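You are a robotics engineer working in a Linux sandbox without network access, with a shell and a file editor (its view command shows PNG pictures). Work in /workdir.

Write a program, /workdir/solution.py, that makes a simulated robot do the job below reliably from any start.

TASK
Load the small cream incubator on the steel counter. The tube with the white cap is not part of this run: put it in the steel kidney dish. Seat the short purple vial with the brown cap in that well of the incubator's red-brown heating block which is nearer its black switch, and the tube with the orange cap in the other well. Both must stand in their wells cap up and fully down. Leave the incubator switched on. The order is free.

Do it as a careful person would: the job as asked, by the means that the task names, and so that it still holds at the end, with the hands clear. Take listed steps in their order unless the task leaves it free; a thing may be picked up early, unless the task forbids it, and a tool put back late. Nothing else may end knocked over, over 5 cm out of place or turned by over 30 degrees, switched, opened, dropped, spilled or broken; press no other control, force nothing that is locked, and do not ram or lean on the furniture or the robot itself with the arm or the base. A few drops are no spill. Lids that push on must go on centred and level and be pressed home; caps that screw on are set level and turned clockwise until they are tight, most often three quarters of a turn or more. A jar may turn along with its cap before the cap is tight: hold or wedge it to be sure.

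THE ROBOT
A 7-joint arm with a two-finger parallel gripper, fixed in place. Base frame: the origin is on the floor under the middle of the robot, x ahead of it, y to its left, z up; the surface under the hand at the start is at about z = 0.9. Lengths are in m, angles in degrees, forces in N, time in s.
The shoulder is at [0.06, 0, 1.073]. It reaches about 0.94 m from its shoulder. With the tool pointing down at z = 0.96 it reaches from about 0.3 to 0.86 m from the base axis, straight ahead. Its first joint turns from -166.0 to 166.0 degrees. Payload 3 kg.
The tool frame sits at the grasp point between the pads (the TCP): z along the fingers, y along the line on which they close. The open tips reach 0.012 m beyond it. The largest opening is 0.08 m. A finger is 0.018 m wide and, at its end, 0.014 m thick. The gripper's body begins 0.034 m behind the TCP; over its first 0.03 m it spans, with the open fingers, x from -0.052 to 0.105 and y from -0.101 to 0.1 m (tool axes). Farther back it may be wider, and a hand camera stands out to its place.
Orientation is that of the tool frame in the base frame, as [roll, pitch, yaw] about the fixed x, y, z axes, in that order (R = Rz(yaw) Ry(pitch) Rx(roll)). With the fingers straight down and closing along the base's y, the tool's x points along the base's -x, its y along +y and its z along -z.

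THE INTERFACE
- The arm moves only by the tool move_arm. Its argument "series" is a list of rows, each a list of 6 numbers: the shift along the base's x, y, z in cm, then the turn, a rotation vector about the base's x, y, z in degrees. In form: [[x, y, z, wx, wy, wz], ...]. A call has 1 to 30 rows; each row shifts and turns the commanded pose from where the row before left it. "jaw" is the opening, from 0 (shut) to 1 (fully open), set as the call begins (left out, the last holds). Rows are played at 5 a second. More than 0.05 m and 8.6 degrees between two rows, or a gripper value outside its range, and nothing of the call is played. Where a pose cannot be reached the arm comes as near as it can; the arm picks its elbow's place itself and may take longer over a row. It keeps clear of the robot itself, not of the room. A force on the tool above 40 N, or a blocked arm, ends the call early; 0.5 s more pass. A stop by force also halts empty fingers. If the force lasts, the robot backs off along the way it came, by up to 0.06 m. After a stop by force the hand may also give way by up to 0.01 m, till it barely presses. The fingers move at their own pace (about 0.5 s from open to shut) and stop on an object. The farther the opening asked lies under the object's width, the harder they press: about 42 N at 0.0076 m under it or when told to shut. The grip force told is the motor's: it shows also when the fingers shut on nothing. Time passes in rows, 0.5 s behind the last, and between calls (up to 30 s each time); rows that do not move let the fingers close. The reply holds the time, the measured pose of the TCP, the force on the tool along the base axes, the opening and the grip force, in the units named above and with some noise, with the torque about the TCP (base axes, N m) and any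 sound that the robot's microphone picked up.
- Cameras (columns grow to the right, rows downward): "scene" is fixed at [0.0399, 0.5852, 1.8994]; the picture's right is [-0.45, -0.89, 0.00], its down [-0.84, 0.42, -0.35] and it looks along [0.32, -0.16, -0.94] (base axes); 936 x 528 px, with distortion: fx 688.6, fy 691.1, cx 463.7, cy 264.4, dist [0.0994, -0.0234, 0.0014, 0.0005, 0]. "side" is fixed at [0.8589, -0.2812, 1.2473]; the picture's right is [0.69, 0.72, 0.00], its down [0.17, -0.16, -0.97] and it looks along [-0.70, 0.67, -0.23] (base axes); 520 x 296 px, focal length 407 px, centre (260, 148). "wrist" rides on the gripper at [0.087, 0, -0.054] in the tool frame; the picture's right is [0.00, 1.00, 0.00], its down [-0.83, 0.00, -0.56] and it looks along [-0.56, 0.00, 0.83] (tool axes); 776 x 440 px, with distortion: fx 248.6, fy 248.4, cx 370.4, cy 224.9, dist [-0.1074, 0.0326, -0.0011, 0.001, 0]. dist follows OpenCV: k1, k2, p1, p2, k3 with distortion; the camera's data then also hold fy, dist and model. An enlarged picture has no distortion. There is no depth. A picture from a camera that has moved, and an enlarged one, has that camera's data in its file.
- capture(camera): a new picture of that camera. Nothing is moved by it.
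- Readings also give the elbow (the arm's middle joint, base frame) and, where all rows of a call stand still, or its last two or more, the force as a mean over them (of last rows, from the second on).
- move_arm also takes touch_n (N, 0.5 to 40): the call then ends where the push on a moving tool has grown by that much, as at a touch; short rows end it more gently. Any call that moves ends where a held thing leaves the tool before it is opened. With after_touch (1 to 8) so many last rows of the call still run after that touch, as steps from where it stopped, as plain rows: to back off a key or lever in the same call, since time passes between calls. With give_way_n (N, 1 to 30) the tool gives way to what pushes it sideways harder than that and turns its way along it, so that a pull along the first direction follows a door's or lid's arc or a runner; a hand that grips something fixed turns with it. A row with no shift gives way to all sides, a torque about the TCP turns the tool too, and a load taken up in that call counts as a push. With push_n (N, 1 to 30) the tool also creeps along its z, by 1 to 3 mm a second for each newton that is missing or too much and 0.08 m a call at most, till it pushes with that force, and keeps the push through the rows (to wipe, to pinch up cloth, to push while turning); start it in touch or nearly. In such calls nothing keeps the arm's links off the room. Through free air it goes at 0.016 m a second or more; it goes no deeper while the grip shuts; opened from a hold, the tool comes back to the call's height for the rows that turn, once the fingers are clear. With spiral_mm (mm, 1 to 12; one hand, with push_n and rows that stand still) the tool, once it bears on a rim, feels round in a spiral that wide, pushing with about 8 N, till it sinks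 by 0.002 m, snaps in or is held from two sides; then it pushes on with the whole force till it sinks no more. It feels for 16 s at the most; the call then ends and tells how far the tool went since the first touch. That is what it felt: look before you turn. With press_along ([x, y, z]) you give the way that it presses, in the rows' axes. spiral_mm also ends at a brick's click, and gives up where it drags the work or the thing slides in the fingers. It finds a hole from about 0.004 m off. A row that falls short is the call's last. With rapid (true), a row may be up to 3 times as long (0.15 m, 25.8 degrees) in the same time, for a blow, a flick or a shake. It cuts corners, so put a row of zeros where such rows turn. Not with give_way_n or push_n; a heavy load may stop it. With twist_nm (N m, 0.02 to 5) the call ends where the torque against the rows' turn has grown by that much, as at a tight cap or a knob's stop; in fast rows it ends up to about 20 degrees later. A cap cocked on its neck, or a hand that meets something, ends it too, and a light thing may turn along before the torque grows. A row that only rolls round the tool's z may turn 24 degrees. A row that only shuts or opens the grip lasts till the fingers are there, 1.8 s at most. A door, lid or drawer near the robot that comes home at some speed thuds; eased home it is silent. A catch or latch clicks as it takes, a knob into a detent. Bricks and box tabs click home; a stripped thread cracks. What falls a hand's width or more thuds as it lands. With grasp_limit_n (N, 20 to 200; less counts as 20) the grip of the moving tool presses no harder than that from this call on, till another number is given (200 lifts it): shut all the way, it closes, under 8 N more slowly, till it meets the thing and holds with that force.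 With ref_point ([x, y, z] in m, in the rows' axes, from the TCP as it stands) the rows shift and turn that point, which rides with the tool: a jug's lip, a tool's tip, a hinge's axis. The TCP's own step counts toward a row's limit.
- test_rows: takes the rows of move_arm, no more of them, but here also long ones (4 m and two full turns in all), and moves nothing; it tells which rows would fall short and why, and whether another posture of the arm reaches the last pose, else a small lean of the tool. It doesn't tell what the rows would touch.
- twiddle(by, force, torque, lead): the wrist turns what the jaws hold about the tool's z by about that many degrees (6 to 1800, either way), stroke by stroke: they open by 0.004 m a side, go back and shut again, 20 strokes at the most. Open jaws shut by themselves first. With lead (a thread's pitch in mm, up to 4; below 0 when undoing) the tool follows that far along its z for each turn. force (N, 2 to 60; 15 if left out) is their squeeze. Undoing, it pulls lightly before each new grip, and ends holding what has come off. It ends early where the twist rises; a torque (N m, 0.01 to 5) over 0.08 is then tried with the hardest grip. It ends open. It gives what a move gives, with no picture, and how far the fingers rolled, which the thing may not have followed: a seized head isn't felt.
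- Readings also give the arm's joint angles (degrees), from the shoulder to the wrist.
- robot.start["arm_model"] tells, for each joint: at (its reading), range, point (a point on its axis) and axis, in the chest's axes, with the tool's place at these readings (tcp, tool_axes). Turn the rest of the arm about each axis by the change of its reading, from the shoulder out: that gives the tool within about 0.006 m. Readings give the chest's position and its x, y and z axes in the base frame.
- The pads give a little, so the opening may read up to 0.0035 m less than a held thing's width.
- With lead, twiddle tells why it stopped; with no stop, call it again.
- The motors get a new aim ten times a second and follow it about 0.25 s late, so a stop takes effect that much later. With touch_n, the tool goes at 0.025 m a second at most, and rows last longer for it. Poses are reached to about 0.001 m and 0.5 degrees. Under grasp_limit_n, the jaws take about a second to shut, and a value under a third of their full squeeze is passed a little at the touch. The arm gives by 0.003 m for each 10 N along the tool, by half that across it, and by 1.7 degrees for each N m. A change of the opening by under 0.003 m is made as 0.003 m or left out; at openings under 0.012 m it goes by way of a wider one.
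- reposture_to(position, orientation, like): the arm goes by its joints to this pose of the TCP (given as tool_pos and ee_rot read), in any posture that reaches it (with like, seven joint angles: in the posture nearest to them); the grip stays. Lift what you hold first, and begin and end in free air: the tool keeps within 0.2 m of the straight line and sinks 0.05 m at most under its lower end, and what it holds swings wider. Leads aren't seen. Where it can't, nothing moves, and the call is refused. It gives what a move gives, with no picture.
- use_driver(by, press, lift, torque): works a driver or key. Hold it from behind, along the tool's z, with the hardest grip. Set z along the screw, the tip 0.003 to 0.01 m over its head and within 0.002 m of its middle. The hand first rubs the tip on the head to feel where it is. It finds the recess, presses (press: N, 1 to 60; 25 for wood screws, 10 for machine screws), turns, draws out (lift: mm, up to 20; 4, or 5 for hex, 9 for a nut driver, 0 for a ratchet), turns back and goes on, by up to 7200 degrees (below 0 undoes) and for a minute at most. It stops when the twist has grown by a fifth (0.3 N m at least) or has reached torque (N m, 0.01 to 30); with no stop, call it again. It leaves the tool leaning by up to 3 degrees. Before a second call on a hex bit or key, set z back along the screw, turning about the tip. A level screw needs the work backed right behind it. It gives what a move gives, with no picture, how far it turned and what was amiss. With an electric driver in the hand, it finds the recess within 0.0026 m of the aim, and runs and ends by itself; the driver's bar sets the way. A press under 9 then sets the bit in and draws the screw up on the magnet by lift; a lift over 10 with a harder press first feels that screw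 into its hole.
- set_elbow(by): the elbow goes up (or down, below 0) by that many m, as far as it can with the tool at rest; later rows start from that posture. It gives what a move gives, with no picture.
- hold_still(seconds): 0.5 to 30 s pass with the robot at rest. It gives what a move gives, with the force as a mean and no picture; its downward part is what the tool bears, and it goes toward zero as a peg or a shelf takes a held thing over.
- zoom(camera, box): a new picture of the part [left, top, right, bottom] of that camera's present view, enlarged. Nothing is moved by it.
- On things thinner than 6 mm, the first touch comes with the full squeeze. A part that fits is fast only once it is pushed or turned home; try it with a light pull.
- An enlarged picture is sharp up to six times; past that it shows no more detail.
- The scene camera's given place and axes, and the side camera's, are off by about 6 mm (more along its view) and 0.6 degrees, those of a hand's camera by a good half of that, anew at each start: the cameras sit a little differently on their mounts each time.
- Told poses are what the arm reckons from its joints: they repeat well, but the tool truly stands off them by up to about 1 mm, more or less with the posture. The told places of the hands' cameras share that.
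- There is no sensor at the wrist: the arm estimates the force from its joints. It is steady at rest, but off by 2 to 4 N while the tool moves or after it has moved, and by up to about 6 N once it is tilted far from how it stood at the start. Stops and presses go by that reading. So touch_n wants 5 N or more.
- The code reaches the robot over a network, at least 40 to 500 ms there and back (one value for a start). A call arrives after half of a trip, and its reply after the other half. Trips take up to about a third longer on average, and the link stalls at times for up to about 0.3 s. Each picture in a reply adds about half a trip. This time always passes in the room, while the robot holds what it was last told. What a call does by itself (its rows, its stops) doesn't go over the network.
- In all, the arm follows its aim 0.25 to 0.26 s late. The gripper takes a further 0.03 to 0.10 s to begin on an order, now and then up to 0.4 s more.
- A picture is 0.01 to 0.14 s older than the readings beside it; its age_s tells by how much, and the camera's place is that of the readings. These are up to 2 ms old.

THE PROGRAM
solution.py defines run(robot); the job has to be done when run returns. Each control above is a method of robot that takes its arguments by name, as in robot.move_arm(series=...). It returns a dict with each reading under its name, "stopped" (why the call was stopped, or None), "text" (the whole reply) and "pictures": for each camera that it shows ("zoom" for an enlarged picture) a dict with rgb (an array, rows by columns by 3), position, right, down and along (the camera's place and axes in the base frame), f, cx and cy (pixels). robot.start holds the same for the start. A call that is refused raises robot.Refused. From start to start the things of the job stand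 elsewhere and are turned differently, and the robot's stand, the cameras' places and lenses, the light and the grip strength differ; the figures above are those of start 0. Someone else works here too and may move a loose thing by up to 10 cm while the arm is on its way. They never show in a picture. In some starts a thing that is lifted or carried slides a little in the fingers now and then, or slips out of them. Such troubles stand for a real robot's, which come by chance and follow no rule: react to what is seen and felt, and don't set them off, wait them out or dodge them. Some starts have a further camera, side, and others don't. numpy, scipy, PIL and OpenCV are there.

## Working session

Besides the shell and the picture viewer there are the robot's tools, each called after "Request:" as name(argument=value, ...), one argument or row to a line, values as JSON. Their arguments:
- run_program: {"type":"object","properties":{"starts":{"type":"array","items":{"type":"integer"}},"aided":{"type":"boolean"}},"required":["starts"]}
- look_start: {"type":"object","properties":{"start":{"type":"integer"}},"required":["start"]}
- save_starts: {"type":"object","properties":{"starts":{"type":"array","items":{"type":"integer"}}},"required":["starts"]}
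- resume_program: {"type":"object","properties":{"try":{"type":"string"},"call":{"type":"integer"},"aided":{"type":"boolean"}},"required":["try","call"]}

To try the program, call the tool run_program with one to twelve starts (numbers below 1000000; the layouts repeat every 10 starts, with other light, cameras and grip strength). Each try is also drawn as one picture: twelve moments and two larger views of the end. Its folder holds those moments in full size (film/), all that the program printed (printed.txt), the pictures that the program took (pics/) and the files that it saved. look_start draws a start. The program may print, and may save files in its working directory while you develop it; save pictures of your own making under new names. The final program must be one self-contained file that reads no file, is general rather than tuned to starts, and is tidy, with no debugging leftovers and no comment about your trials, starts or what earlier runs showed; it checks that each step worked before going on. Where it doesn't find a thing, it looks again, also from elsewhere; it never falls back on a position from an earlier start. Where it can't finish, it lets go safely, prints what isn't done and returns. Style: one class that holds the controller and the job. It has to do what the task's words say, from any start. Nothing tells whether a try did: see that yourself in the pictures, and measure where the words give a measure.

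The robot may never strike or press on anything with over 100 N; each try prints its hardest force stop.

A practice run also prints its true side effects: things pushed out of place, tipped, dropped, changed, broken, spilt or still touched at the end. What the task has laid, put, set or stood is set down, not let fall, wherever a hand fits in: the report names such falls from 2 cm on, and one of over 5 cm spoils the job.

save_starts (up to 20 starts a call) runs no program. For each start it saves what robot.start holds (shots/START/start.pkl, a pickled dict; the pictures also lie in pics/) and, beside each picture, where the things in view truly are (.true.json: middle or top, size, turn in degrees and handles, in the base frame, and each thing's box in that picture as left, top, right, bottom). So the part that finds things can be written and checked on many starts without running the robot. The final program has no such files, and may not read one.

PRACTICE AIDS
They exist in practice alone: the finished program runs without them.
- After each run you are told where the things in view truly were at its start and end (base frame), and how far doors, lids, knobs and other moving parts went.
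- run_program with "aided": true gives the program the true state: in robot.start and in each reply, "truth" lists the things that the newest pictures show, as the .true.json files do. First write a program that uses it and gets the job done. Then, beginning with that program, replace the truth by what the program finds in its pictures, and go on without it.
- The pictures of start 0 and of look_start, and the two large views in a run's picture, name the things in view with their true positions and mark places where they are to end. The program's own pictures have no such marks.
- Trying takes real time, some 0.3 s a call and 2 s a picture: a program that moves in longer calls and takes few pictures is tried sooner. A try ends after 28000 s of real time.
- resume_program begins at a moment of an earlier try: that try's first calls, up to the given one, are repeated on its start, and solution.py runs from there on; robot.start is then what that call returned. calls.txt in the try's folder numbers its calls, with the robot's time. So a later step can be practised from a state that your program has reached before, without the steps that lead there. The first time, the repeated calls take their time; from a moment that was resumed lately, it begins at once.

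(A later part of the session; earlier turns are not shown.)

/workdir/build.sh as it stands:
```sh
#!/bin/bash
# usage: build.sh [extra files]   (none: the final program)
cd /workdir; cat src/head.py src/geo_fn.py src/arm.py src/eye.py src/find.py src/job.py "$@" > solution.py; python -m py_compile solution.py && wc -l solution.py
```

```bash
cd /workdir && cat src/job.py
```

```text
    # ---------------------------------------------------------------- picking and placing

    def holds(self, lie, grip, gap, maps):
        """Hand poses that join a rod's lie on the bench to its lie in the fingers: (effort, pose), clear ones only."""
        def frame(axis, side):
            side = unit(side - (side @ axis) * axis)
            return np.column_stack([axis, side, np.cross(axis, side)])

        upright = abs(lie.axis[2]) > 0.8
        level = frame(lie.axis, np.array([0.0, 1.0, 0.0]) if upright else np.cross(UP, lie.axis))
        in_tool = frame(grip.axis, np.array([0.0, 1.0, 0.0]))
        points = self.hand_body if self.over_dish(lie.foot + 0.03 * lie.axis) else self.hand_points(gap)
        found = []
        for roll in range(0, 360, 10 if upright else 180):
            axes = rotation(roll * lie.axis) @ level @ in_tool.T
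            pose = Pose(lie.foot - axes @ grip.foot, axes)
            effort = self.effort(pose)
            if effort < np.inf:
                tight = [clearance(heights, points, pose) < -0.002 for heights in maps]
                if not tight[0]:
                    found.append((effort + 40 * sum(tight), pose))
        return found

    def grasps(self, rod, lie, maps):
        """Ways to take a rod that let it go straight to its place: (effort, pose, grip, opening)."""
        endwise = Lie(np.array([0, 0, rod.length - 0.006]), -UP)
        aslant = side_grip(rod.length - (0.006 if rod is VIAL else 0.026), 225)
        if lie.axis[2] > 0.8:
            grips = [(endwise, 0), (aslant, 100)] if rod.well else [(aslant, 0)]
        else:
            grips = [(aslant, 0)] if rod.well else [(side_grip(rod.length / 2, pitch), 0) for pitch in (0, 180)]
        openings = (0.021,) if self.over_dish(along(rod, lie).mean(0)) else (0.036, 0.024)
        return [(effort + penalty + 5000 * (openings[0] - gap), pose, grip, gap)
                for grip, penalty in grips for gap in openings for effort, pose in self.holds(lie, grip, gap, maps)]

    def makeshift_grasps(self, rod, lie, maps):
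        """Further ways to take a rod, good enough to carry it into the open. Skewed fingers turn it as they close."""
        if self.over_dish(along(rod, lie).mean(0)):
            approaches = [(0, 0.021, 0)]
        else:
            approaches = [(0, 0.036, 0), (0, 0.024, 60), (30, 0.040, 90), (-30, 0.040, 90)]
        found = []
        for share, side, pitch in product((0.15, 0.3, 0.5, 0.7, 0.85), (0, 180), (-40, -20, 0, 20, 40)):
            grip = side_grip(share * rod.length, side + pitch)
            shut = np.vstack([*finger_points(2 * rod.radius), along(rod, grip, 17)])
            for skew, gap, penalty in approaches:
                holds = self.holds(lie, side_grip(share * rod.length, side + pitch, skew), gap, maps)
                found += [(effort + penalty + 100 * abs(share - 0.5), pose, grip, gap) for effort, pose in holds
                          if not skew or clearance(maps[1], shut, pose) > -0.002]
        return found

    def approach(self, rod):
        """Bring the open fingers over a rod; give the grasp that is to follow, or None if there is none."""
        maps = self.height_maps(rod)
        for ways in (self.grasps, self.makeshift_grasps):
            grasps = ways(rod, self.lies[rod], maps)
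            if grasps and self.gap > 0.042:
                self.set_gap(0.036)
            chosen = self.travel_to_any(grasps, above=0.055)
            if chosen:
                if abs(self.gap - chosen[3]) > 0.002:
                    self.set_gap(chosen[3])
                return chosen
        return None

    def pick(self, rod):
        """Take a rod, looking at it again from right above until it is where the hand expects it.

        Tells whether the hand could get at it.
        """
        for tolerance in (0.002, 0.002, 0.003, 0.004, 0.006):
            chosen = self.approach(rod)
            if chosen is None:
                return False
            _, pose, grip, gap = chosen
            expected = along(rod, self.lies[rod])
            if not self.spot(rod):
                raise Setback(f"the {rod.name} is no longer where it was")
            shift = along(rod, self.lies[rod]) - expected
            if np.abs(shift).max() < tolerance:
                break
        else:
            raise Setback(f"the {rod.name} does not lie still")
        target = pose.position + shift.mean(0)
        self.move([*target[:2], self.hand.position[2]], pose.axes)
        self.upsets += 1
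        self.move(target, pose.axes, touch_n=TOUCH_FORCE + 2)
        if self.hand.position[2] > target[2] + 0.004:
            self.misses.append(pose)
            raise Setback(f"the fingers met something above the {rod.name}")
        self.set_gap(0)
        if not 0.009 < self.gap < 0.020:
            self.misses.append(pose)
            self.set_gap(gap)
            raise Setback(f"the fingers did not close on the {rod.name}")
        self.held, self.grip = rod, grip
        self.rise(0.02)
        return True

    def ways_out(self, rod):
        """Shifts that keep a rod on the surface that bears it, and how much nearer to open ground each brings it."""
        points, heights = along(rod, self.lies[rod], 5), self.height_map(0.003, rod)
        to_go = (placed(OPEN_GROUND, *self.room) - points[2]) * [1, 1, 0]
        found = []
        for offset in range(0, 360, 30):
            way = rotation((heading(self.lies[rod].axis) + offset) * UP)[:, 0]
            under = height_at(heights, points + np.arange(0.02, 0.1, 0.01)[:, None, None] * way)
            free = np.all(under <= points[:, 2], axis=1) & (under[:, 2] > points[:, 2].min() - 0.02)
            shift = 0.01 * np.cumprod(free).sum() * way
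            gain = np.linalg.norm(to_go) - np.linalg.norm(to_go - shift)
            if free[:2].all() and gain > -0.03:
                found.append((shift, gain, offset % 180 == 0))
        return found

    def strokes(self, rod):
        """Ways to push a rod from behind with the shut fingers, or to bear on it and drag it lengthwise.

        Each is (effort, first pose, shift, dragging).
        """
        points, hand, ways = along(rod, self.lies[rod], 5), self.hand_points(0), self.ways_out(rod)
        with_rod, without_rod = self.height_map(0.003), self.height_map(0.003, rod)
        turns = [hand_axes(*angles) for angles in product((-90, 0, 90, 180), (-15, 0, 12), (0, -12, -25))]
        found = []
        for contact, axes in product(points[points[:, 2] < points[:, 2].min() + 0.012], turns):
            tip = contact - (hand @ axes[2]).min() * UP
            effort = self.effort(Pose(tip, axes))
            for shift, gain, lengthwise in ways if effort < np.inf else ():
                way, lowered = unit(shift), tip - (rod.radius - 0.004) * UP
                lines = [(lowered - back * way, shift + (back - 0.015) * way, False) for back in (0.022, 0.03)]
                if lengthwise and axes[2, 2] < -0.999:
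                    lines.append((tip + rod.radius * UP, shift, True))
                for (start, stroke, dragging), aside in product(lines, (0, 0.006, -0.006)):
                    path = [Pose(start + aside * np.cross(UP, way) + share * stroke, axes) for share in np.linspace(0, 1, 7)]
                    if (clearance(without_rod if dragging else with_rod, hand, path[0]) > 0.001
                            and all(clearance(without_rod, hand, pose) > 0.001 + 0.003 * dragging for pose in path)):
                        off_centre = np.linalg.norm(np.cross(contact - points[2], way))
                        found.append((effort + 20 * dragging + 800 * off_centre - 2000 * gain, path[0], stroke, dragging))
                        break
        return found

    def work_free(self, rod):
        """Move a rod some way out of a corner in which it cannot be gripped; tell whether there was a way to."""
        strokes = self.strokes(rod)
        if strokes:
            self.set_gap(0)
        chosen = self.travel_to_any(strokes, above=0.05)
        if chosen is None:
            return False
        _, (position, axes), shift, dragging = chosen
        self.upsets += 1
        self.move(position + 0.025 * UP, axes)
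        if dragging:
            self.feel(position - 0.004 * UP, axes)
            self.rise(-0.0018)
            self.move(self.hand.position + shift, axes, step=0.006)
        elif not self.feel(position, axes):
            self.feel(position + shift, axes)
        foot, axis = self.lies[rod]
        self.lies[rod] = Lie(foot + (self.hand.position - position) * [0.8, 0.8, 0], axis)
        self.rise(0.06)
        return True

    def hover(self, goals, above, gap):
        """Bring the held rod to this height above one of some lies, going by how it is seen to sit in the fingers.

        Gives the pose that sets it down there, or None if there is no way to.
        """
        maps = self.height_maps()
        for _ in range(5):
            chosen = self.travel_to_any([(*hold, goal) for goal in goals for hold in self.holds(goal, self.grip, gap, maps)], above)
            if chosen is None:
                return None
            expected = along(self.held, self.grip)
            self.see_grip()
            if np.abs(along(self.held, self.grip) - expected).max() < 0.002:
                break
        _, pose, goal = chosen
        return Pose(goal.foot - pose.axes @ self.grip.foot, pose.axes)

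    def lower(self, pose):
        """Lower the held rod onto a pose until it touches; tell how far above the pose that was."""
        self.move([*pose.position[:2], self.hand.position[2]], pose.axes)
        self.feel(pose.position - 0.009 * UP, pose.axes)
        return self.hand.position[2] - pose.position[2]

    def release(self, gap):
        rod, self.held = self.held, None
        self.lies[rod] = self.lie_in_bench(self.grip)
        self.set_gap(gap)
        self.rise(0.055)

    def put_in_dish(self):
        rod = self.held
        for _ in range(5):
            dish = self.dish
            lies = [Lie(np.array([*dish[:2], DISH_FLOOR + rod.radius]) - rod.length / 2 * axis, axis)
                    for axis in (rotation(dish[2] * UP)[:, 0] * side for side in (1, -1))]
            pose = self.hover(lies, 0.049, self.gap)
            if pose is None:
                return False
            if self.spot_dish():
                if abs((self.dish - dish)[:2] @ rotation(dish[2] * UP)[:2, 1]) > 0.002:
                    continue
                if self.lower(pose) < 0.008:
                    self.release(self.gap + 0.004)
                    return True
                self.rise(0.05)
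            if not self.find_dish():
                return False
        return False

    def put_in_well(self):
        rod = self.held
        for count, (forward, sideways) in enumerate([(0, 0), (0, 0), (3, 0), (-3, 0), (0, 3), (0, -3), (6, 0), (-6, 0)]):
            if count == 1:
                self.track_incubator()
            pose = self.hover([Lie(np.array([*rod.well, WELL_FLOOR]), UP)], 0.042, 0.030)
            if pose is None:
                return False
            side = pose.axes[:, 1]
            nudge = 0.001 * (forward * np.cross(side, UP) + sideways * side)
            height = self.lower(Pose(pose.position + nudge, pose.axes))
            if -0.007 < height < 0.014:
                self.release(0.032)
                return True
            self.rise(0.042 - height)
        return False

    def lay_bys(self):
        """Lies on the free part of the counter for the held rod, first those in which it is easiest to take anew."""
        rod, maps, crowded = self.held, self.height_maps(), self.height_map(0.025)
        found = []
        for offset in box_points((-0.04, -0.15, 0), (0.04, 0.09, 0), 0.04):
            spot = placed(OPEN_GROUND + offset, *self.room)
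            lying = [Lie(spot + rod.cap_radius * UP - rod.length / 2 * axis, axis)
                     for axis in (rotation(yaw * UP)[:, 0] for yaw in range(0, 360, 45))]
            for lie in lying + [Lie(spot, UP)] * (rod is VIAL):
                holds = [] if height_at(crowded, along(rod, lie)).any() else self.holds(lie, self.grip, 0.030, maps)
                if holds:
                    retake = min([grasp[0] for grasp in self.grasps(rod, lie, maps)], default=1000)
                    found.append((min(hold[0] for hold in holds) + retake + 100 * np.linalg.norm(offset), lie))
        return [lie for _, lie in sorted(found, key=lambda entry: entry[0])]

    def set_aside(self):
        """Set the held rod down on the counter, so that it can be taken anew."""
        for lie in self.lay_bys()[:8]:
            pose = self.hover([lie], 0.04, 0.030)
            if pose and self.lower(pose) < 0.012:
                self.release(0.030)
                return
        raise Setback(f"there is no place to set the {self.held.name} down")

    # ---------------------------------------------------------------- the job

    def is_home(self, rod):
        if rod.well is None:
            return all(point[2] < DISH_RIM and self.over_dish(point) for point in along(rod, self.lies[rod], 3))
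        foot, axis = self.lies[rod]
        return axis[2] > 0.94 and np.abs(foot[:2] - rod.well).max() < 0.009 and foot[2] < WELL_FLOOR + 0.005

    def is_blocked(self, rod):
        """Tell whether another rod is in or on this one's well."""
        return rod.well is not None and any(np.abs(along(other, lie)[:, :2] - rod.well).max(axis=1).min() < 0.013
                                            for other, lie in self.lies.items() if other is not rod)

    def deliver(self, rod):
        """Take a rod to its place or, if it lies or is held badly, a step nearer to it.

        Gives True if it is seen to be there, False if nothing can be done, and None if it needs another look.
        """
        if self.held is None:
            if self.tracked != self.upsets:
                self.track_incubator()
            if not self.find(rod):
                return False
            if rod.well is None and (self.dish is None or self.upsets) and not self.find_dish():
                return False
            if self.is_home(rod) or self.is_blocked(rod):
                return self.is_home(rod)
            if not self.pick(rod):
                return None if self.work_free(rod) else False
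        self.see_grip()
        if not (self.put_in_well() if rod.well else self.put_in_dish()):
            self.set_aside()
        return None

    def switch_on(self):
        """Press the rocker's I end until the display shows a reading; tell whether it does."""
        for force in (12, 16, 22, 28):
            if self.display_lit():
                return True
            self.set_gap(0)
            poses = [Pose(SWITCH_ON_END + 0.012 * UP, hand_axes(yaw)) for yaw in (90, 75, 105)]
            chosen = self.travel_to_any(list(enumerate(poses)), above=0.018)
            if chosen is None or self.hand.position[2] > SWITCH_ON_END[2] + 0.05:
                return False
            position, axes = chosen[1]
            self.upsets += 1
            self.move(position + 0.014 * UP, axes)
            self.feel(position - 0.012 * UP, axes, force)
            self.rise(0.03)
        return self.display_lit()

    def survey(self):
        """Find all loose things before the hand goes down among them; tell whether all were found."""
        return all([self.find_dish(), *(rod in self.lies or self.find(rod) for rod in RODS)])

    def let_go(self):
        """Put down what is still in the fingers: on a free patch if possible, else right under the hand."""
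        try:
            if self.held:
                self.set_aside()
        except Setback:
            if self.held:
                self.feel(self.hand.position * [1, 1, 0])
                self.release(self.gap + 0.006)
        return True

    def withdraw(self):
        return self.look_at(np.array([-0.1, -0.1, 0.0]), 0.36)

    def persist(self, tries, step, *arguments):
        """Repeat a step until it tells whether it has succeeded. After a setback, first lift the hand clear."""
        lift = False
        for _ in range(tries):
            try:
                if lift:
                    lift = False
                    self.rise(0.02 if self.held else np.clip(0.2 - self.hand.position[2], 0, 0.06))
                outcome = step(*arguments)
                if outcome is not None:
                    return outcome
            except (Setback, self.robot.Refused) as setback:
                print(f"Setback: {setback}")
                self.upsets += 1
                lift = True
        return False

    def run(self):
        """Go through the steps until a whole round finds nothing more that it can do; then say what is left."""
        steps = {
            "putting the tube with the white cap in the dish": (self.deliver, WHITE),
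            "switching the incubator on": (self.switch_on,),
            "seating the purple vial": (self.deliver, VIAL),
            "seating the tube with the orange cap": (self.deliver, ORANGE),
        }
        done = dict.fromkeys(steps, False)
        if self.persist(3, self.find_bench):
            self.persist(3, self.survey)
            for _ in range(4):
                upsets = self.upsets
                for name, step in steps.items():
                    done[name] = self.persist(16, *step)
                    self.persist(3, self.let_go)
                if self.upsets == upsets:
                    break
            self.persist(3, self.withdraw)
        else:
            print("The incubator was not found.")
        for name in steps:
            print(f"{'Done' if done[name] else 'Not done'}: {name}.")


def run(robot):
    IncubatorLoader(robot).run()
```

```bash
cd /workdir && sed -n 175,255p src/geo_fn.py; cat dev/aid.py dev/st3.py dev/brief.sh dev/drops.sh dev/wf.py dev/inc.py
```

```text
def dish_rim(dish, half_width=DISH_OUTER, height=DISH_RIM):
    """A contour of the dish, which is a band of even width round an arc, as a clockwise chain of points."""
    def ray(angles):
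        return np.c_[-np.sin(np.radians(angles)), -np.cos(np.radians(angles)), np.zeros(len(angles))]

    arc = ray(np.linspace(-DISH_ARC, DISH_ARC, 21))
    end = DISH_RADIUS * arc[-1] + half_width * ray(DISH_ARC + np.arange(12, 180, 12))
    chain = np.vstack([(DISH_RADIUS + half_width) * arc, end, (DISH_RADIUS - half_width) * arc[::-1], end[::-1] * [-1, 1, 1]])
    return placed(np.vstack([chain, chain[0]]) + [0, DISH_RADIUS, height], *dish)


def dish_outline(dish, _view=None):
    """The upper and the lower edge of the dish's inner wall, which is darker than its rim and its floor."""
    return np.vstack([segments(dish_rim(dish, DISH_INNER), 1), segments(dish_rim(dish, DISH_BED, DISH_FLOOR)[::-1], 1)])


def dish_score(dish, view):
    """How much darker the dish's wall is than its rim and floor where they are in view, from -1 to 1."""
    outline = dish_outline(dish)
    leftward = 0.002 * unit(np.cross(UP, outline[:, 1] - outline[:, 0]))
    soft = softened(view, 0.0007, outline[0, 0])
    left, right = (sample(soft.colour, project(soft, outline.mean(1) + side * leftward))[:, 0] for side in (1, -1))
    return np.nansum(np.tanh((left - right) / 0.2)) / max(np.sum(~np.isnan(left - right)), 0.25 * len(outline))


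def incubator_pattern():
    """The darker patches on the incubator's top, and points on its heating block."""
    patches = [DISPLAY, (-0.049, -0.013, 0.039, 0.063, BLOCK_TOP), (0.009, 0.070, -0.069, 0.069, BLOCK_TOP)]
    return np.vstack([segments(rectangle(*patch)) for patch in patches]), box_points((0.036, -0.064, 0), (0.064, 0.064, 0))


def display_outline(parameters, _view=None):
    """Both edges of the display's black frame, each running with the black on the same side."""
    x, y, z, yaw = parameters[:4]
    outer = rectangle(*DISPLAY)
    inner = rectangle(*(DISPLAY + np.array([1, -1, 1, -1, 0]) * DISPLAY_FRAME))[::-1]
    return placed(np.vstack([segments(outer), segments(inner)]), x, y, yaw) + z * UP


def in_well(points):
    by_a_well = [np.linalg.norm(points[..., :2] - rod.well, axis=-1) < 0.013 for rod in (VIAL, ORANGE)]
    return (points[..., 2] < BLOCK_TOP) & np.any(by_a_well, axis=0)


def rod_outline(rod, lie, eye):
    """A rod's outline from an eye, for one lie or many, as segments: see FOOT_EDGES and the like for their order."""
    foot, axis = (np.asarray(part)[..., None, None, :] for part in lie)
    height = np.sum((eye - foot) * axis, axis=-1, keepdims=True)
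    near = unit(eye - foot - height * axis)
    side = np.cross(axis, near)
    neck = rod.length - rod.cap_length

    def pairs(values):
        return np.stack([values[:-1], values[1:]], 1)[..., None]

    def flanks(start, end, radius, count):
        stations = pairs(np.linspace(start + 0.0015, end - 0.0015, count + 1))
        return [foot + stations * axis + radius * side, foot + stations[:, ::-1] * axis - radius * side]

    def arc(station, radius, way, far_side):
        angles = pairs(way * np.radians(np.linspace(-50, 50, 5)))
        return foot + station * axis + radius * (np.where(far_side, -1, 1) * np.cos(angles) * near + np.sin(angles) * side)

    return np.concatenate([
        arc(0, rod.radius - BEVEL, 1, height < 0), *flanks(0, 0.45 * neck, rod.radius, 5),
        *flanks(0.45 * neck, neck, rod.radius, 6), arc(neck, rod.cap_radius, -1, False),
        *flanks(neck, rod.length, rod.cap_radius, 3), arc(rod.length, rod.cap_radius - BEVEL, -1, height > rod.length)], -3)


def covered(rod, lie, outline, eye):
    """Which segments of a rod's outline are down in a well, which behind the incubator, which behind its own cap."""
    middles = outline.mean(-2)
    depth = BLOCK_TOP - 0.002 - middles[..., 2:]
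    crossing = middles + (eye - middles) * depth / np.maximum(eye[2] - middles[..., 2:], 0.01)
    hidden = (depth[..., 0] > 0) & np.all(np.abs(crossing[..., :2]) < 0.069, axis=-1)
    cap = (lie.foot + (rod.length - rod.cap_length + 0.003) * lie.axis - eye)[..., None, :]
    behind = np.linalg.norm(np.cross(cap, unit(middles - eye)), axis=-1) < rod.cap_radius
    behind[..., NECK_EDGES.start:] = False
    return in_well(middles + 0.002 * UP), hidden, behind



# ======================= dev harness =======================
import pickle, json, os, time, traceback
NAME={WHITE:'counterweight tube',VIAL:'spore test vial',ORANGE:'cell fluid tube'}
class Spy:
    def __init__(s,robot):
        s.state=lambda:{}; s.r=robot; s.start=robot.start; s.Refused=robot.Refused; s.truth={}; s.fresh=set(); s.n=0; s.last=robot.start; s.tag=''; s.f=open('log.txt','w'); s.note(robot.start); s.calls=0
        s.dump(robot.start,'start')
    def log(s,*a): print(f"[{s.calls}] {s.last['clock']:.1f}",*a,file=s.f,flush=True)
    def note(s,r):
        s.fresh=set()
        for t in r.get('truth') or []: s.truth[t['name']]=t; s.fresh.add(t['name'])
    def dump(s,r,kind):
        pics={k:{**v,'rgb':cv2.imencode('.png',v['rgb'])[1]} for k,v in r['pictures'].items()}
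        d=dict(pictures=pics,truth=dict(s.truth),fresh=s.fresh,tag=s.tag,kind=kind,state=s.state(),**{k:s.last[k] for k in ('tool_pos','ee_rot','finger_gap','clock')})
        if kind=='start': d.update({k:r[k] for k in ('arm_model','chest position')})
        pickle.dump(d,open(f'p{s.n:03d}.pkl','wb')); s.n+=1
    def __getattr__(s,name):
        def call(**k):
            r=getattr(s.r,name)(**k); s.note(r); s.calls+=1
            if 'tool_pos' in r: s.last=r
            if name in('capture','zoom'): s.dump(r,name); s.log(f'   pic p{s.n-1:03d}',name,s.tag)
            elif name=='test_rows':
                if r.get('would fall short'): s.log('   short',str(r['would fall short'])[:200])
            else:
                L=s.loader; L.reading=r; p=L.posture(L.hand)
                s.log(name,len(k.get('series',[])),{a:round(b,3) for a,b in k.items() if a!='series' and a!='grasp_limit_n'},np.round(p[:3]*1000,1),np.round(p[3:]).astype(int),'gap',r['finger_gap'],'q',[round(q) for q in r['joint angles']],(r['stopped'] or '')[:60],r.get('heard',''))
            return r
        return call
def true_bench(T):
    wl=np.array(T['incubator left well']['top']); wr=np.array(T['incubator right well']['top'])
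    B=rotation((T['incubator left well']['yaw']+90)*UP); O=(wl+wr)/2-0.021*B[:,0]; O[2]=0.9
    return Pose(O,B)
def true_lie(L,rod,T):
    t=T[NAME[rod]]; c=L.to_bench(t['centre']); ti=np.radians(t['tilt']); az=np.radians(t['yaw']-90)
    a=L.bench.axes.T@np.array([np.cos(az)*np.sin(ti),np.sin(az)*np.sin(ti),np.cos(ti)])
    return Lie(c-a*rod.length/2,a)
def true_dish(L,T):
    D=T['kidney dish']; yaw=D['yaw']-heading(L.bench.axes[:,0])
    return np.array([*(L.to_bench(D['centre'])+rotation(yaw*UP)@[0,-.0158,0])[:2],yaw])
def fmt(l):
    if l is None: return 'None'
    return f"foot {np.round(l.foot*1000).astype(int).tolist()} az {heading(l.axis):.0f} tilt {np.degrees(np.arccos(np.clip(l.axis[2],-1,1))):.0f}"
_match,_search,_dscore,_fit=match_rod,search_level,dish_score,fit
class Logged(IncubatorLoader):
    pass
def wrap(name):
    def f(s,*a,**k):
        old=s.robot.tag; s.robot.tag=(name+' '+(NAME[a[0]] if a and isinstance(a[0],Rod) else NAME[s.held] if name=='see_grip' else '')).strip(); s.robot.log('>',s.robot.tag)
        try: r=getattr(IncubatorLoader,name)(s,*a,**k); s.robot.log('<',name,r); return r
        finally: s.robot.tag=old
    setattr(Logged,name,f)
for _n in 'find_bench measure_bench track_incubator find_dish find spot spot_dish see_grip display_lit pick work_free set_aside put_in_well put_in_dish deliver'.split(): wrap(_n)
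def instrument(spy,L):
    global match_rod,search_level,dish_score,fit
    def match_rod(rod,*a,**k):
        t=time.time(); s,l=_match(rod,*a,**k); e=''
        if l is not None and NAME[rod] in spy.fresh: e=f"err {np.round((l.foot+rod.length/2*l.axis-L.to_bench(spy.truth[NAME[rod]]['centre']))*1000,1)} t{spy.truth[NAME[rod]]['tilt']}"
        spy.log(f'     match {rod.cap} {s:.2f}',fmt(l),e,f'{time.time()-t:.1f}s'); return s,l
    def search_level(*a,**k):
        s,p=_search(*a,**k); spy.log(f'     search {s:.2f}',np.round(p,3)); return s,p
    def dish_score(d,v):
        s=_dscore(d,v); spy.log(f'     dish {s:.2f}',np.round(d,4),np.round(true_dish(L,spy.truth),4) if 'kidney dish' in spy.truth else ''); return s
    def fit(*a,**k):
        p,m=_fit(*a,**k)
        if a[0] is display_outline: spy.log(f'     calib {m:.2f}',np.round(p,4))
        return p,m
def run(robot):
    spy=Spy(robot); L=Logged(spy); spy.loader=L; instrument(spy,L)
    spy.state=lambda:dict(held=L.held and L.held.name,grip=L.grip and tuple(L.grip),lies={r.name:tuple(l) for r,l in L.lies.items()},dish=L.dish,bench=tuple(L.bench),mount=L.mount_error,tints={k:v.copy() for k,v in L.tints.items()})
    if 'stage' in globals(): stage(L)
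    else: L.run()

def stage(L):
    spy=L.robot; rng=np.random.default_rng(int(abs(spy.start['tool_pos'][0]*1e4+spy.start['pictures']['scene']['f']*100)))
    L.persist(3,L.find_bench); L.persist(3,L.survey)
    def take(rod):
        if L.held: return True
        L.track_incubator()
        if not L.find(rod): return False
        if rod is WHITE: L.find_dish()
        return True if L.pick(rod) else None if L.work_free(rod) else False
    def drop(rod,x,y):
        L.see_grip()
        for yaw in rng.permutation(np.arange(-60,200,20)):
            axes=hand_axes(yaw,0,-10); mid=axes@along(rod,L.grip).mean(0); p=Pose(np.array([x,y,0.06])-mid,axes)
            if L.effort(p)<np.inf and clearance(L.height_map(0.012),L.hand_points(L.gap,True),p)>-0.05 and L.travel(p): break
        else: return True
        release(rod); return True
    def release(rod):
        at=np.round(L.hand.position*1000).astype(int).tolist()
        spy.move_arm(series=[[*rng.uniform(-.4,.4,2),0,0,0,0]]*2,jaw=0.4); spy.hold_still(seconds=2); spy.capture(camera='scene'); spy.capture(camera='wrist')
        spy.log('DROP',rod.cap,'from',at,'->',fmt(true_lie(L,rod,spy.truth)))
        L.play([STILL]*3,jaw=0)
    left=[1]; spot=L.spot_dish
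    def spot_dish():
        if left[0]: left[0]-=1; release(WHITE)
        return spot()
    L.spot_dish=spot_dish
    spy.log('DROP white result',L.persist(16,L.deliver,WHITE))
    for rod in (VIAL,ORANGE):
        for i in range(5):
            if not L.persist(8,take,rod): spy.log('DROP FAILED',fmt(true_lie(L,rod,spy.truth))); break
            r=rng.uniform(0.06,0.10); t=rng.uniform(-.06,.06); x,y=[(-r,t),(t,-r),(t,-r),(r,t),(t,r)][rng.integers(5)]
            try: drop(rod,x,y)
            except Setback as e: pass
        else: spy.log('DROP result',L.persist(16,L.deliver,rod))
#!/bin/bash
# one line per run: steps, set_elbow count, shorts, oddities
for r in "$@"; do echo "== $r  elbow $(grep -c set_elbow $r/log.txt) short $(grep -c '   short' $r/log.txt) looks $(grep -c 'pic p.*find [cs]' $r/log.txt)"; 
grep -E "^\[[0-9]+\] [0-9.]+ <" $r/log.txt | grep -v -E "see_grip|spot True|spot_dish True|bench True|find True|dish True|deliver True" | awk '{printf "%s%s:%s ", $1,$4,substr($5,1,1)} END {print ""}' | cut -c1-700; grep -E "block|limit|thud" $r/log.txt | cut -c1-200; done
#!/bin/bash
for r in "$@"; do echo "== $r"; grep -E "DROP|< (pick|work_free|set_aside|put_in_well|put_in_dish|find) |block|limit" $r/log.txt | grep -v "find True" | sed -E 's/^\[([0-9]+)\] [0-9.]+ DROP/\n[\1]/; s/^\[[0-9]+\] [0-9.]+ < //; s/ True/+/; s/ False/-/; s/ None//' | awk 'NF==0{printf "\n"} NF{printf "%s ", $0} END{print ""}' | cut -c1-260; done
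import sys,glob,re
for run in sorted(glob.glob('/workdir/runs/'+sys.argv[1])):
    log=open(run+'/log.txt').read().splitlines()
    for i,l in enumerate(log):
        if '> work_free' in l:
            cap='brown' if 'vial' in l else 'orange' if 'cell' in l else 'white'
            m=lambda ls:next((x.split('match')[1].split('err')[0] for x in ls if 'match '+cap in x),'')
            j=next(k for k in range(i,len(log)) if '< work_free' in log[k])
            print(run[-7:],l.split()[0],m(log[i::-1]),'=>',m(log[j:]))
            for x in log[i:j]:
                if 'touch_n' in x or (' {} ' in x and 'touch_n' in ''.join(log[i:log.index(x)])): print('      ',x.split('move_arm')[1].split(' gap')[0],'TOUCH' if 'stopped' in x else '')
from data import *
for run in runs(sys.argv[1]):
    log=open(run+'/log.txt').read().splitlines(); last=None; prev=0
    for f in sorted(glob.glob(run+'/p[0-9]*.pkl'),key=lambda f:int(f.split('/p')[-1][:-4]))[1:]:
        d=load(f,False)
        if not {'incubator left well','incubator right well'}<=d['fresh']: continue
        B=S.true_bench(d['truth']); i=[k for k,l in enumerate(log) if 'pic '+f.split('/')[-1][:-4]+' ' in l][0]
        if last is not None and (np.linalg.norm(B.position-last.position)>.0016 or abs(S.heading(B.axes[:,0])-S.heading(last.axes[:,0]))>1):
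            print(run[-7:],'moved',((B.position-last.position)@last.axes*1000).round(),round(S.heading(B.axes[:,0])-S.heading(last.axes[:,0])))
            for l in log[prev:i]:
                if any(k in l for k in('touch_n','push_n',"'jaw'",'> work','> pick')): print('    ',l.split(' q [')[0][:130],l.split(']')[-1][:30])
        last=B; prev=i
```

```bash
cd /workdir && ./build.sh dev/aid.py dev/st3.py
```

```text
1406 solution.py
```

Request:
run_program(
  starts=[70,72,75,77],
  aided=true,
)

```text
start 70: the program ran to its end; ended at 385 s after 244 calls; force stops 0; side effects: cyto b was dropped, not set down; counterweight tube was let fall 5 cm into its place; picture: runs/020_start70/film.png
truly, at the start (base frame, m): counterweight tube middle [0.283, 0.672, 0.956], turned -135.0 degrees; kidney dish middle [0.391, 0.233, 0.921], turned 178.0 degrees; spore test vial middle [0.298, 0.53, 0.926], turned 121.0 degrees; incubator left well top [0.269, 0.694, 0.92], turned -45.0 degrees; cell fluid tube middle [0.141, 0.438, 0.908], turned -45.0 degrees; incubator right well top [0.312, 0.651, 0.92], turned -45.0 degrees; incubator switch middle [0.217, 0.669, 0.953], turned to -12.0 degrees (shut -12.0, open 12.0); autoclave program dial middle [-0.032, 0.654, 1.155], turned to 0.0 degrees (shut 0.0, open 140.0); autoclave start key middle [-0.019, 0.65, 1.065], slid to -0.0 (shut 0.0, open 0.003); autoclave lock lever middle [-0.114, 0.704, 1.115], turned to 0.0 degrees (shut 0.0, open 90.0); autoclave stop key middle [-0.019, 0.65, 1.03], slid to -0.0 (shut 0.0, open 0.003); autoclave switch middle [-0.02, 0.649, 0.971], turned to 12.0 degrees (shut -12.0, open 12.0); autoclave door middle [-0.198, 0.825, 1.09], turned to 0.0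 degrees (shut 0.0, open 105.0)
truly, at the end (base frame, m): counterweight tube middle [0.392, 0.253, 0.912], turned -93.0 degrees; kidney dish middle [0.391, 0.233, 0.921], turned 178.0 degrees; spore test vial middle [0.339, 0.605, 0.907], turned -53.0 degrees; incubator left well top [0.269, 0.694, 0.92], turned -45.0 degrees; cell fluid tube middle [0.417, 0.82, 0.908], turned 47.0 degrees; incubator right well top [0.312, 0.651, 0.92], turned -45.0 degrees; incubator switch middle [0.217, 0.669, 0.953], turned to -12.0 degrees (shut -12.0, open 12.0); sealer arm middle [0.614, 0.517, 1.048], turned to -24.0 degrees (shut -24.0, open 0.0); sealing time slider middle [0.472, 0.642, 1.008], slid to 0.012 (shut 0.0, open 0.024); heat sealer middle [0.539, 0.483, 0.95], turned -45.0 degrees; spore incubator middle [0.276, 0.658, 0.924], turned -45.0 degrees
truly, parts that move: incubator switch turns from -12 (shut) to 12 (open) degrees: -12 at the start, -12 to -12 on the way, -12 at the end; autoclave program dial turns from 0 (shut) to 140 (open) degrees: 0 at the start, 0 to 0 on the way, 0 at the end; autoclave start key slides from 0 (shut) to 3 (open) mm: -0 at the start, -0 to -0 on the way, -0 at the end; autoclave lock lever turns from 0 (shut) to 90 (open) degrees: 0 at the start, 0 to 0 on the way, 0 at the end; autoclave stop key slides from 0 (shut) to 3 (open) mm: -0 at the start, -0 to -0 on the way, -0 at the end; autoclave switch turns from -12 (shut) to 12 (open) degrees: 12 at the start, 12 to 12 on the way, 12 at the end; autoclave door turns from 0 (shut) to 105 (open) degrees: 0 at the start, 0 to 0 on the way, 0 at the end; sealing time slider slides from 0 (shut) to 24 (open) mm: 12 at the start, 12 to 12 on the way, 12 at the end
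Setback: the tube with the white cap slipped out of the fingers
Setback: the tube with the orange cap is no longer where it was

start 72: the program ran to its end; ended at 343 s after 257 calls; force stops 0; side effects: none; picture: runs/020_start72/film.png
truly, at the start (base frame, m): counterweight tube middle [0.626, 0.375, 0.956], turned -180.0 degrees; kidney dish middle [0.397, 0.074, 0.921], turned -11.0 degrees; spore test vial middle [0.34, 0.197, 0.926], turned 93.0 degrees; incubator left well top [0.631, 0.4, 0.92], turned -90.0 degrees; cell fluid tube middle [0.36, 0.31, 0.908], turned -90.0 degrees; incubator right well top [0.631, 0.34, 0.92], turned -90.0 degrees; incubator switch middle [0.576, 0.42, 0.953], turned to -12.0 degrees (shut -12.0, open 12.0); sealer arm middle [0.75, 0.031, 1.048], turned to -24.0 degrees (shut -24.0, open 0.0)
truly, at the end (base frame, m): counterweight tube middle [0.396, 0.058, 0.912], turned 81.0 degrees; kidney dish middle [0.397, 0.074, 0.921], turned -10.0 degrees; spore test vial middle [0.703, 0.332, 0.907], turned 37.0 degrees; incubator left well top [0.631, 0.4, 0.92], turned -90.0 degrees; cell fluid tube middle [0.572, 0.183, 0.908], turned 100.0 degrees; incubator right well top [0.631, 0.34, 0.92], turned -90.0 degrees; incubator switch middle [0.576, 0.42, 0.953], turned to -12.0 degrees (shut -12.0, open 12.0); sealing time slider middle [0.738, 0.22, 1.008], slid to 0.012 (shut 0.0, open 0.024); heat sealer middle [0.673, 0.06, 0.95], turned -90.0 degrees; sealer arm middle [0.75, 0.031, 1.048], turned to -24.0 degrees (shut -24.0, open 0.0); spore incubator middle [0.61, 0.37, 0.924], turned -90.0 degrees; spore incubator cord middle [0.84, 0.386, 0.928]; indicator drawer middle [0.511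, 0.28, 0.689], slid to 0.0 (shut 0.0, open 0.46); spore incubator plug middle [0.938, 0.37, 1.07], turned -90.0 degrees; autoclave start key middle [0.396, 0.573, 1.065], slid to -0.0 (shut 0.0, open 0.003); autoclave stop key middle [0.396, 0.573, 1.03], slid to -0.0 (shut 0.0, open 0.003)
truly, parts that move: incubator switch turns from -12 (shut) to 12 (open) degrees: -12 at the start, -12 to -12 on the way, -12 at the end; sealer arm turns from -24 (shut) to 0 (open) degrees: -24 at the start, -24 to -24 on the way, -24 at the end; sealing time slider slides from 0 (shut) to 24 (open) mm: 12 at the start, 12 to 12 on the way, 12 at the end; autoclave program dial turns from 0 (shut) to 140 (open) degrees: 0 at the start, 0 to 0 on the way, 0 at the end; autoclave start key slides from 0 (shut) to 3 (open) mm: -0 at the start, -0 to -0 on the way, -0 at the end; autoclave stop key slides from 0 (shut) to 3 (open) mm: -0 at the start, -0 to -0 on the way, -0 at the end; autoclave switch turns from -12 (shut) to 12 (open) degrees: 12 at the start, 12 to 12 on the way, 12 at the end; indicator drawer slides from 0 (shut) to 460 (open) mm: 0 at the start, 0 to 0 on the way, 0 at the end
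Setback: the tube with the white cap slipped out of the fingers

start 75: the program ran to its end; ended at 546 s after 350 calls; force stops 0; side effects: counterweight tube was let fall 5 cm into its place; picture: runs/020_start75/film.png
truly, at the start (base frame, m): counterweight tube middle [0.626, 0.325, 0.956], turned -180.0 degrees; kidney dish middle [0.407, -0.06, 0.921], turned 54.0 degrees; spore test vial middle [0.373, 0.353, 0.926], turned 125.0 degrees; incubator left well top [0.631, 0.35, 0.92], turned -90.0 degrees; cell fluid tube middle [0.36, 0.26, 0.908], turned -90.0 degrees; incubator right well top [0.631, 0.29, 0.92], turned -90.0 degrees; incubator switch middle [0.576, 0.37, 0.953], turned to -12.0 degrees (shut -12.0, open 12.0); autoclave program dial middle [0.389, 0.535, 1.155], turned to 0.0 degrees (shut 0.0, open 140.0); autoclave start key middle [0.396, 0.523, 1.065], slid to -0.0 (shut 0.0, open 0.003); autoclave stop key middle [0.396, 0.523, 1.03], slid to -0.0 (shut 0.0, open 0.003); autoclave lock lever middle [0.367, 0.628, 1.115], turned to 0.0 degrees (shut 0.0, open 90.0); autoclave switch middle [0.395, 0.523, 0.971], turned to 12.0 degrees (shut -12.0, open 12.0)
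truly, at the end (base frame, m): counterweight tube middle [0.416, -0.066, 0.912], turned -52.0 degrees; kidney dish middle [0.407, -0.06, 0.921], turned 54.0 degrees; spore test vial middle [0.618, 0.409, 0.907], turned 114.0 degrees; incubator left well top [0.631, 0.35, 0.92], turned -90.0 degrees; cell fluid tube middle [0.631, 0.456, 0.908], turned 45.0 degrees; incubator right well top [0.631, 0.29, 0.92], turned -90.0 degrees; incubator switch middle [0.577, 0.37, 0.953], turned to -12.0 degrees (shut -12.0, open 12.0); spore incubator middle [0.61, 0.32, 0.924], turned -90.0 degrees; autoclave program dial middle [0.389, 0.535, 1.155], turned to 0.0 degrees (shut 0.0, open 140.0); sealing time slider middle [0.738, 0.17, 1.008], slid to 0.012 (shut 0.0, open 0.024); spore incubator cord middle [0.84, 0.336, 0.928]; autoclave lock lever middle [0.367, 0.628, 1.115], turned to 0.0 degrees (shut 0.0, open 90.0); autoclave plug middle [0.938, 0.42, 1.07], turned -90.0 degrees; spore incubator plug middle [0.938, 0.32, 1.07], turned -90.0 degrees; autoclave cord middle [0.909, 0.442, 0.946]; heat sealer middle [0.673, 0.01, 0.95], turned -90.0 degrees
truly, parts that move: incubator switch turns from -12 (shut) to 12 (open) degrees: -12 at the start, -12 to -12 on the way, -12 at the end; autoclave program dial turns from 0 (shut) to 140 (open) degrees: 0 at the start, 0 to 0 on the way, 0 at the end; autoclave start key slides from 0 (shut) to 3 (open) mm: -0 at the start, -0 to -0 on the way, -0 at the end; autoclave stop key slides from 0 (shut) to 3 (open) mm: -0 at the start, -0 to -0 on the way, -0 at the end; autoclave lock lever turns from 0 (shut) to 90 (open) degrees: 0 at the start, 0 to 0 on the way, 0 at the end; autoclave switch turns from -12 (shut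) to 12 (open) degrees: 12 at the start, 12 to 12 on the way, 12 at the end; sealing time slider slides from 0 (shut) to 24 (open) mm: 12 at the start, 12 to 12 on the way, 12 at the end; sealer arm turns from -24 (shut) to 0 (open) degrees: -24 at the start, -24 to -24 on the way, -24 at the end
Setback: the tube with the white cap slipped out of the fingers
Setback: the purple vial slipped out of the fingers
Setback: the tube with the orange cap is no longer where it was

start 77: the program ran to its end; ended at 431 s after 341 calls; force stops 0; side effects: counterweight tube was let fall 3 cm into its place; picture: runs/020_start77/film.png
truly, at the start (base frame, m): counterweight tube middle [0.676, 0.325, 0.956], turned -180.0 degrees; kidney dish middle [0.454, 0.093, 0.921], turned 105.0 degrees; spore test vial middle [0.451, 0.36, 0.926], turned 132.0 degrees; incubator left well top [0.681, 0.35, 0.92], turned -90.0 degrees; cell fluid tube middle [0.41, 0.26, 0.908], turned -90.0 degrees; incubator right well top [0.681, 0.29, 0.92], turned -90.0 degrees; incubator switch middle [0.626, 0.37, 0.953], turned to -12.0 degrees (shut -12.0, open 12.0); autoclave program dial middle [0.439, 0.535, 1.155], turned to 0.0 degrees (shut 0.0, open 140.0); sealing time slider middle [0.788, 0.17, 1.008], slid to 0.012 (shut 0.0, open 0.024); autoclave start key middle [0.446, 0.523, 1.065], slid to -0.0 (shut 0.0, open 0.003); spore incubator middle [0.66, 0.32, 0.924], turned -90.0 degrees; sealer arm middle [0.8, -0.019, 1.048], turned to -24.0 degrees (shut -24.0, open 0.0); autoclave stop key middle [0.446, 0.523, 1.03], slid to -0.0 (shut 0.0, open 0.003)
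truly, at the end (base frame, m): counterweight tube middle [0.477, 0.1, 0.912], turned -165.0 degrees; kidney dish middle [0.454, 0.093, 0.921], turned 105.0 degrees; spore test vial middle [0.678, 0.349, 0.946], turned -113.0 degrees; incubator left well top [0.681, 0.35, 0.92], turned -90.0 degrees; cell fluid tube middle [0.713, 0.122, 0.908], turned -50.0 degrees; incubator right well top [0.681, 0.29, 0.92], turned -90.0 degrees; incubator switch middle [0.626, 0.37, 0.953], turned to -12.0 degrees (shut -12.0, open 12.0); sealer arm middle [0.8, -0.019, 1.048], turned to -24.0 degrees (shut -24.0, open 0.0); sealing time slider middle [0.788, 0.17, 1.008], slid to 0.012 (shut 0.0, open 0.024); heat sealer middle [0.723, 0.01, 0.95], turned -90.0 degrees; spore incubator middle [0.66, 0.32, 0.924], turned -90.0 degrees
truly, parts that move: incubator switch turns from -12 (shut) to 12 (open) degrees: -12 at the start, -12 to -12 on the way, -12 at the end; autoclave program dial turns from 0 (shut) to 140 (open) degrees: 0 at the start, 0 to 0 on the way, 0 at the end; sealing time slider slides from 0 (shut) to 24 (open) mm: 12 at the start, 12 to 12 on the way, 12 at the end; autoclave start key slides from 0 (shut) to 3 (open) mm: -0 at the start, -0 to -0 on the way, -0 at the end; sealer arm turns from -24 (shut) to 0 (open) degrees: -24 at the start, -24 to -24 on the way, -24 at the end; autoclave stop key slides from 0 (shut) to 3 (open) mm: -0 at the start, -0 to -0 on the way, -0 at the end; autoclave switch turns from -12 (shut) to 12 (open) degrees: 12 at the start, 12 to 12 on the way, 12 at the end; autoclave lock lever turns from 0 (shut) to 90 (open) degrees: 0 at the start, 0 to 0 on the way, 0 at the end
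Setback: the tube with the white cap is no longer where it was
Setback: the tube with the white cap slipped out of the fingers
Setback: stopped in row 2: the arm was blocked; the commanded pose is now the measured one
```

```bash
cd /workdir && export OMP_NUM_THREADS=1 OPENBLAS_NUM_THREADS=1; dev/drops.sh runs/020_*; cd dev; python wf.py '020_*'; python inc.py '020_*'; grep -h calib ../runs/020_*/log.txt | cut -c1-130 | head -70
```

```text
== runs/020_start70
pick+ 
[61] white from [-204, -372, 69] -> foot [-174, -399, 12] az 132 tilt 90 
[74] white result+ pick+ 
[98] brown from [-69, 31, 115] -> foot [-60, 32, 48] az 0 tilt 0 pick+ 
[121] brown from [-46, -86, 106] -> foot [34, -85, 7] az 172 tilt 90 pick- work_free- 
[128] FAILED foot [34, -85, 7] az 172 tilt 90 pick+ 
[170] orange from [78, 32, 111] -> foot [213, 57, 8] az -88 tilt 90 find- 
[244] FAILED foot [213, 57, 8] az -88 tilt 90 
== runs/020_start72
pick+ 
[64] white from [-214, -311, 64] -> foot [-254, -305, 12] az -9 tilt 90 
[77] white result+ pick+ 
[102] brown from [78, -59, 125] -> foot [136, -35, 7] az 21 tilt 90 pick+ 
[126] brown from [92, -24, 74] -> foot [104, -2, 21] az -111 tilt 105 pick- work_free+ find- 
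[212] FAILED foot [78, -18, 7] az -53 tilt 90 pick+ 
[239] orange from [-9, -72, 103] -> foot [-77, -194, 8] az 10 tilt 90 pick- work_free- 
[257] FAILED foot [-77, -194, 8] az 10 tilt 90 
== runs/020_start75
pick+ 
[56] white from [-189, -389, 66] -> foot [-162, -362, 12] az -142 tilt 90 
[70] white result+ pick+ 
[114] brown from [-43, -62, 117] -> foot [-34, -62, 48] az 0 tilt 0 pick+ 
[137] brown from [-98, 18, 105] -> foot [-127, 72, 7] az -58 tilt 90 pick+ 
[161] brown from [4, 73, 86] -> foot [-22, 98, 7] az 13 tilt 90 pick- work_free- 
[168] FAILED foot [-22, 98, 7] az 13 tilt 90 pick+ 
[194] orange from [-13, -97, 76] -> foot [36, -92, 8] az -155 tilt 90 pick+ 
[228] orange from [-82, -8, 75] -> foot [-113, -32, 68] az 23 tilt 141 pick+ 
[253] orange from [31, -98, 85] -> foot [32, -97, 8] az 0 tilt 90 pick- work_free+ pick- work_free+ pick- work_free+ pick- work_free+ pick+ 
[343] orange from [-6, 69, 107] -> foot [-8, 164, 8] az -45 tilt 90 pick- work_free- 
[350] FAILED foot [-8, 164, 8] az -45 tilt 90 
== runs/020_start77
pick+ 
[72] white from [-188, -222, 67] -> foot [-172, -258, 13] az 105 tilt 90 
[85] white result+ pick+ 
[110] brown from [-86, -10, 104] -> foot [-155, -3, 8] az -8 tilt 90 pick+ 
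[137] brown from [-40, -89, 80] -> foot [-71, -197, 8] az 122 tilt 90 pick+ 
[160] brown from [-77, -52, 72] -> foot [-110, -47, 8] az 162 tilt 90 pick+ [182] 216.2 move_arm 6 {} [18.2 47.6 86.3] [92  0 -9] gap 0.0141 q [-107, -44, 126, 88, 36, 58, -79] stopped in row 6: the arm was blocked; the commanded pose is  put_in_well- [185] 21
[235] result+ pick+ 
[261] orange from [-31, -74, 100] -> foot [84, -172, 9] az -140 tilt 90 find- 
[341] FAILED foot [84, -172, 9] az -140 tilt 90 
start70 [128]  brown 0.77 foot [-18, -78, 7] az -9 tilt 90  =>  brown 0.00 None  0.0s
start72 [133]  brown 0.65 foot [92, -1, 7] az -75 tilt 90  =>  brown 0.32 foot [101, -45, 6] az -163 tilt 25 
        12 {'touch_n': 6} [101.4 -11.7  24.4] [0 0 0] TOUCH
        1 {} [101.6 -11.8  24.1] [0 0 0] 
        9 {} [89.3 36.9 23.4] [0 0 0] 
        4 {} [89.  35.5 82.8] [0 0 0] 
start72 [257]  orange 0.65 foot [1, -180, 8] az -170 tilt 90  => 
start75 [168]  brown 0.92 foot [-22, 98, 7] az 13 tilt 90  =>  brown 0.00 None  0.0s
start75 [260]  orange 0.77 foot [111, -97, 8] az 180 tilt 90  =>  orange 0.73 foot [98, -97, 8] az 180 tilt 90 
        12 {'touch_n': 6} [  31.  -101.4   28.7] [0 0 0] TOUCH
        1 {} [  31.1 -101.4   28.6] [0 0 0] 
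        14 {} [ -48.9 -100.    26.1] [0 0 0] 
        4 {} [ -49.  -100.7   86.5] [0 0 0] 
start75 [278]  orange 0.82 foot [99, -97, 8] az 179 tilt 90  =>  orange 0.76 foot [78, -101, 8] az 177 tilt 90 
        12 {'touch_n': 6} [  18.7 -101.7   28.6] [0 0 0] TOUCH
        1 {} [  18.8 -101.7   28.6] [0 0 0] 
        14 {} [ -61.6 -100.6   26.2] [0 0 0] 
        4 {} [ -61.5 -100.5   87.1] [0 0 0] 
start75 [293]  orange 0.76 foot [78, -101, 8] az 177 tilt 90  =>  orange 0.89 foot [21, -99, 8] az 177 tilt 90 
        12 {'touch_n': 6} [  17.6 -103.2   28.7] [0 0 0] TOUCH
        1 {} [  18.1 -103.5   28.7] [0 0 0] 
        14 {} [-60.4 -99.5  29.8] [0 0 0] 
        4 {} [-61.7 -99.2  87.2] [0 0 0] 
start75 [308]  orange 0.89 foot [21, -99, 8] az 177 tilt 90  =>  orange 0.89 foot [-38, -92, 8] az 177 tilt 90 
        12 {'touch_n': 6} [ -20.5 -102.    28.7] [0 0 0] TOUCH
        1 {} [ -20.5 -102.    28.6] [0 0 0] 
        14 {} [-99.  -96.9  28.8] [0 0 0] 
        4 {} [-100.1  -97.2   86.4] [0 0 0] 
start75 [350]  orange 0.77 foot [49, 108, 9] az 135 tilt 90  => 
[16] 21.9      calib 0.90 [-5.000e-03 -4.000e-04 -1.000e-04  5.866e-01 -2.500e-03 -4.400e-03
[67] 101.5      calib 1.00 [ 0.     -0.0002 -0.      0.0556]
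[78] 121.7      calib 1.00 [ 1.000e-04 -2.000e-04 -0.000e+00 -1.072e-01]
[102] 155.5      calib 1.00 [ 0.     -0.0005 -0.      0.0249]
[125] 186.4      calib 1.00 [ 0.0001 -0.0006 -0.      0.0127]
[131] 195.4      calib 1.00 [ 0.0003 -0.0005 -0.      0.0264]
[148] 222.9      calib 0.82 [-0.0005 -0.0005  0.0001  0.0105]
[174] 265.8      calib 1.00 [-0.     -0.0006 -0.      0.0173]
[16] 18.0      calib 0.74 [ 2.900e-03  4.000e-04 -3.000e-04  2.243e-01 -4.000e-04  1.500e-03
[70] 92.3      calib 0.87 [ 0.0002 -0.0001 -0.      0.0126]
[81] 108.8      calib 0.94 [ 0.0002 -0.0001 -0.     -0.082 ]
[106] 139.7      calib 0.99 [ 0.0001 -0.      0.     -0.058 ]
[130] 169.6      calib 0.96 [ 0.0004 -0.0002 -0.     -0.0811]
[145] 189.2      calib 0.82 [ 0.0002 -0.0001 -0.      0.0862]
[216] 292.8      calib 0.99 [ 0.0002 -0.0002 -0.     -0.1016]
[243] 326.6      calib 0.98 [-0.0002 -0.      0.0001  0.045 ]
[16] 22.2      calib 0.95 [-0.0023  0.003  -0.0003 -0.1326  0.0034 -0.0015 -0.0061 -0.2475 -0.1457
[63] 99.2      calib 1.00 [ 0.0001 -0.0002 -0.     -0.0631]
[75] 121.6      calib 1.00 [ 0.0001 -0.0003 -0.     -0.0813]
[93] 148.1      calib 1.00 [-0.0001 -0.0002 -0.     -0.072 ]
[118] 183.0      calib 0.87 [-0.      0.0001 -0.      0.0021]
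[141] 216.2      calib 1.00 [-0.0002 -0.0002 -0.     -0.0213]
[165] 251.6      calib 0.94 [ 0.0004 -0.0004 -0.     -0.1651]
[171] 260.8      calib 0.98 [ 3.00e-04 -2.00e-04 -0.00e+00 -2.14e-01]
[198] 303.6      calib 0.99 [ 0.0002 -0.0003  0.     -0.0059]
[210] 320.9      calib 1.00 [-0.     -0.0001 -0.     -0.0449]
[232] 352.1      calib 1.00 [ 0.0003 -0.     -0.     -0.0629]
[257] 390.4      calib 0.88 [ 4.000e-04 -1.000e-04 -0.000e+00 -3.479e-01]
[272] 415.5      calib 0.82 [ 0.0004 -0.0002  0.     -0.1835]
[290] 445.7      calib 0.84 [ 4.000e-04 -1.000e-04  0.000e+00 -1.506e-01]
[305] 471.6      calib 1.00 [ 0.0003 -0.     -0.     -0.0304]
[320] 497.6      calib 0.93 [ 0.0002  0.0001 -0.      0.0769]
[347] 541.5      calib 0.91 [ 0.0005  0.     -0.     -0.1728]
[16] 16.7      calib 0.93 [ 3.500e-03 -2.000e-03 -6.000e-04  1.552e-01  5.000e-04 -8.000e-04
[46] 54.5      calib 0.65 [ 1.000e-04 -3.000e-04 -0.000e+00 -1.378e-01]
[78] 91.5      calib 0.93 [ 1.000e-04 -5.000e-04  0.000e+00 -1.523e-01]
[89] 106.9      calib 0.99 [ 1.000e-04 -4.000e-04 -0.000e+00 -1.494e-01]
[114] 134.7      calib 0.90 [ 2.000e-04 -3.000e-04  0.000e+00 -2.343e-01]
[141] 167.8      calib 0.92 [-1.000e-04  0.000e+00 -0.000e+00 -1.119e-01]
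[164] 193.7      calib 0.79 [ 1.000e-04 -5.000e-04  0.000e+00 -4.794e-01]
[201] 237.7      calib 0.89 [ 0.0004 -0.     -0.      0.1039]
[232] 281.7      calib 1.00 [ 0.0001 -0.0003 -0.      0.0201]
[238] 286.4      calib 0.82 [ 0.      0.0001 -0.     -0.06  ]
[265] 322.1      calib 0.93 [-0.      0.0001 -0.     -0.0875]
```

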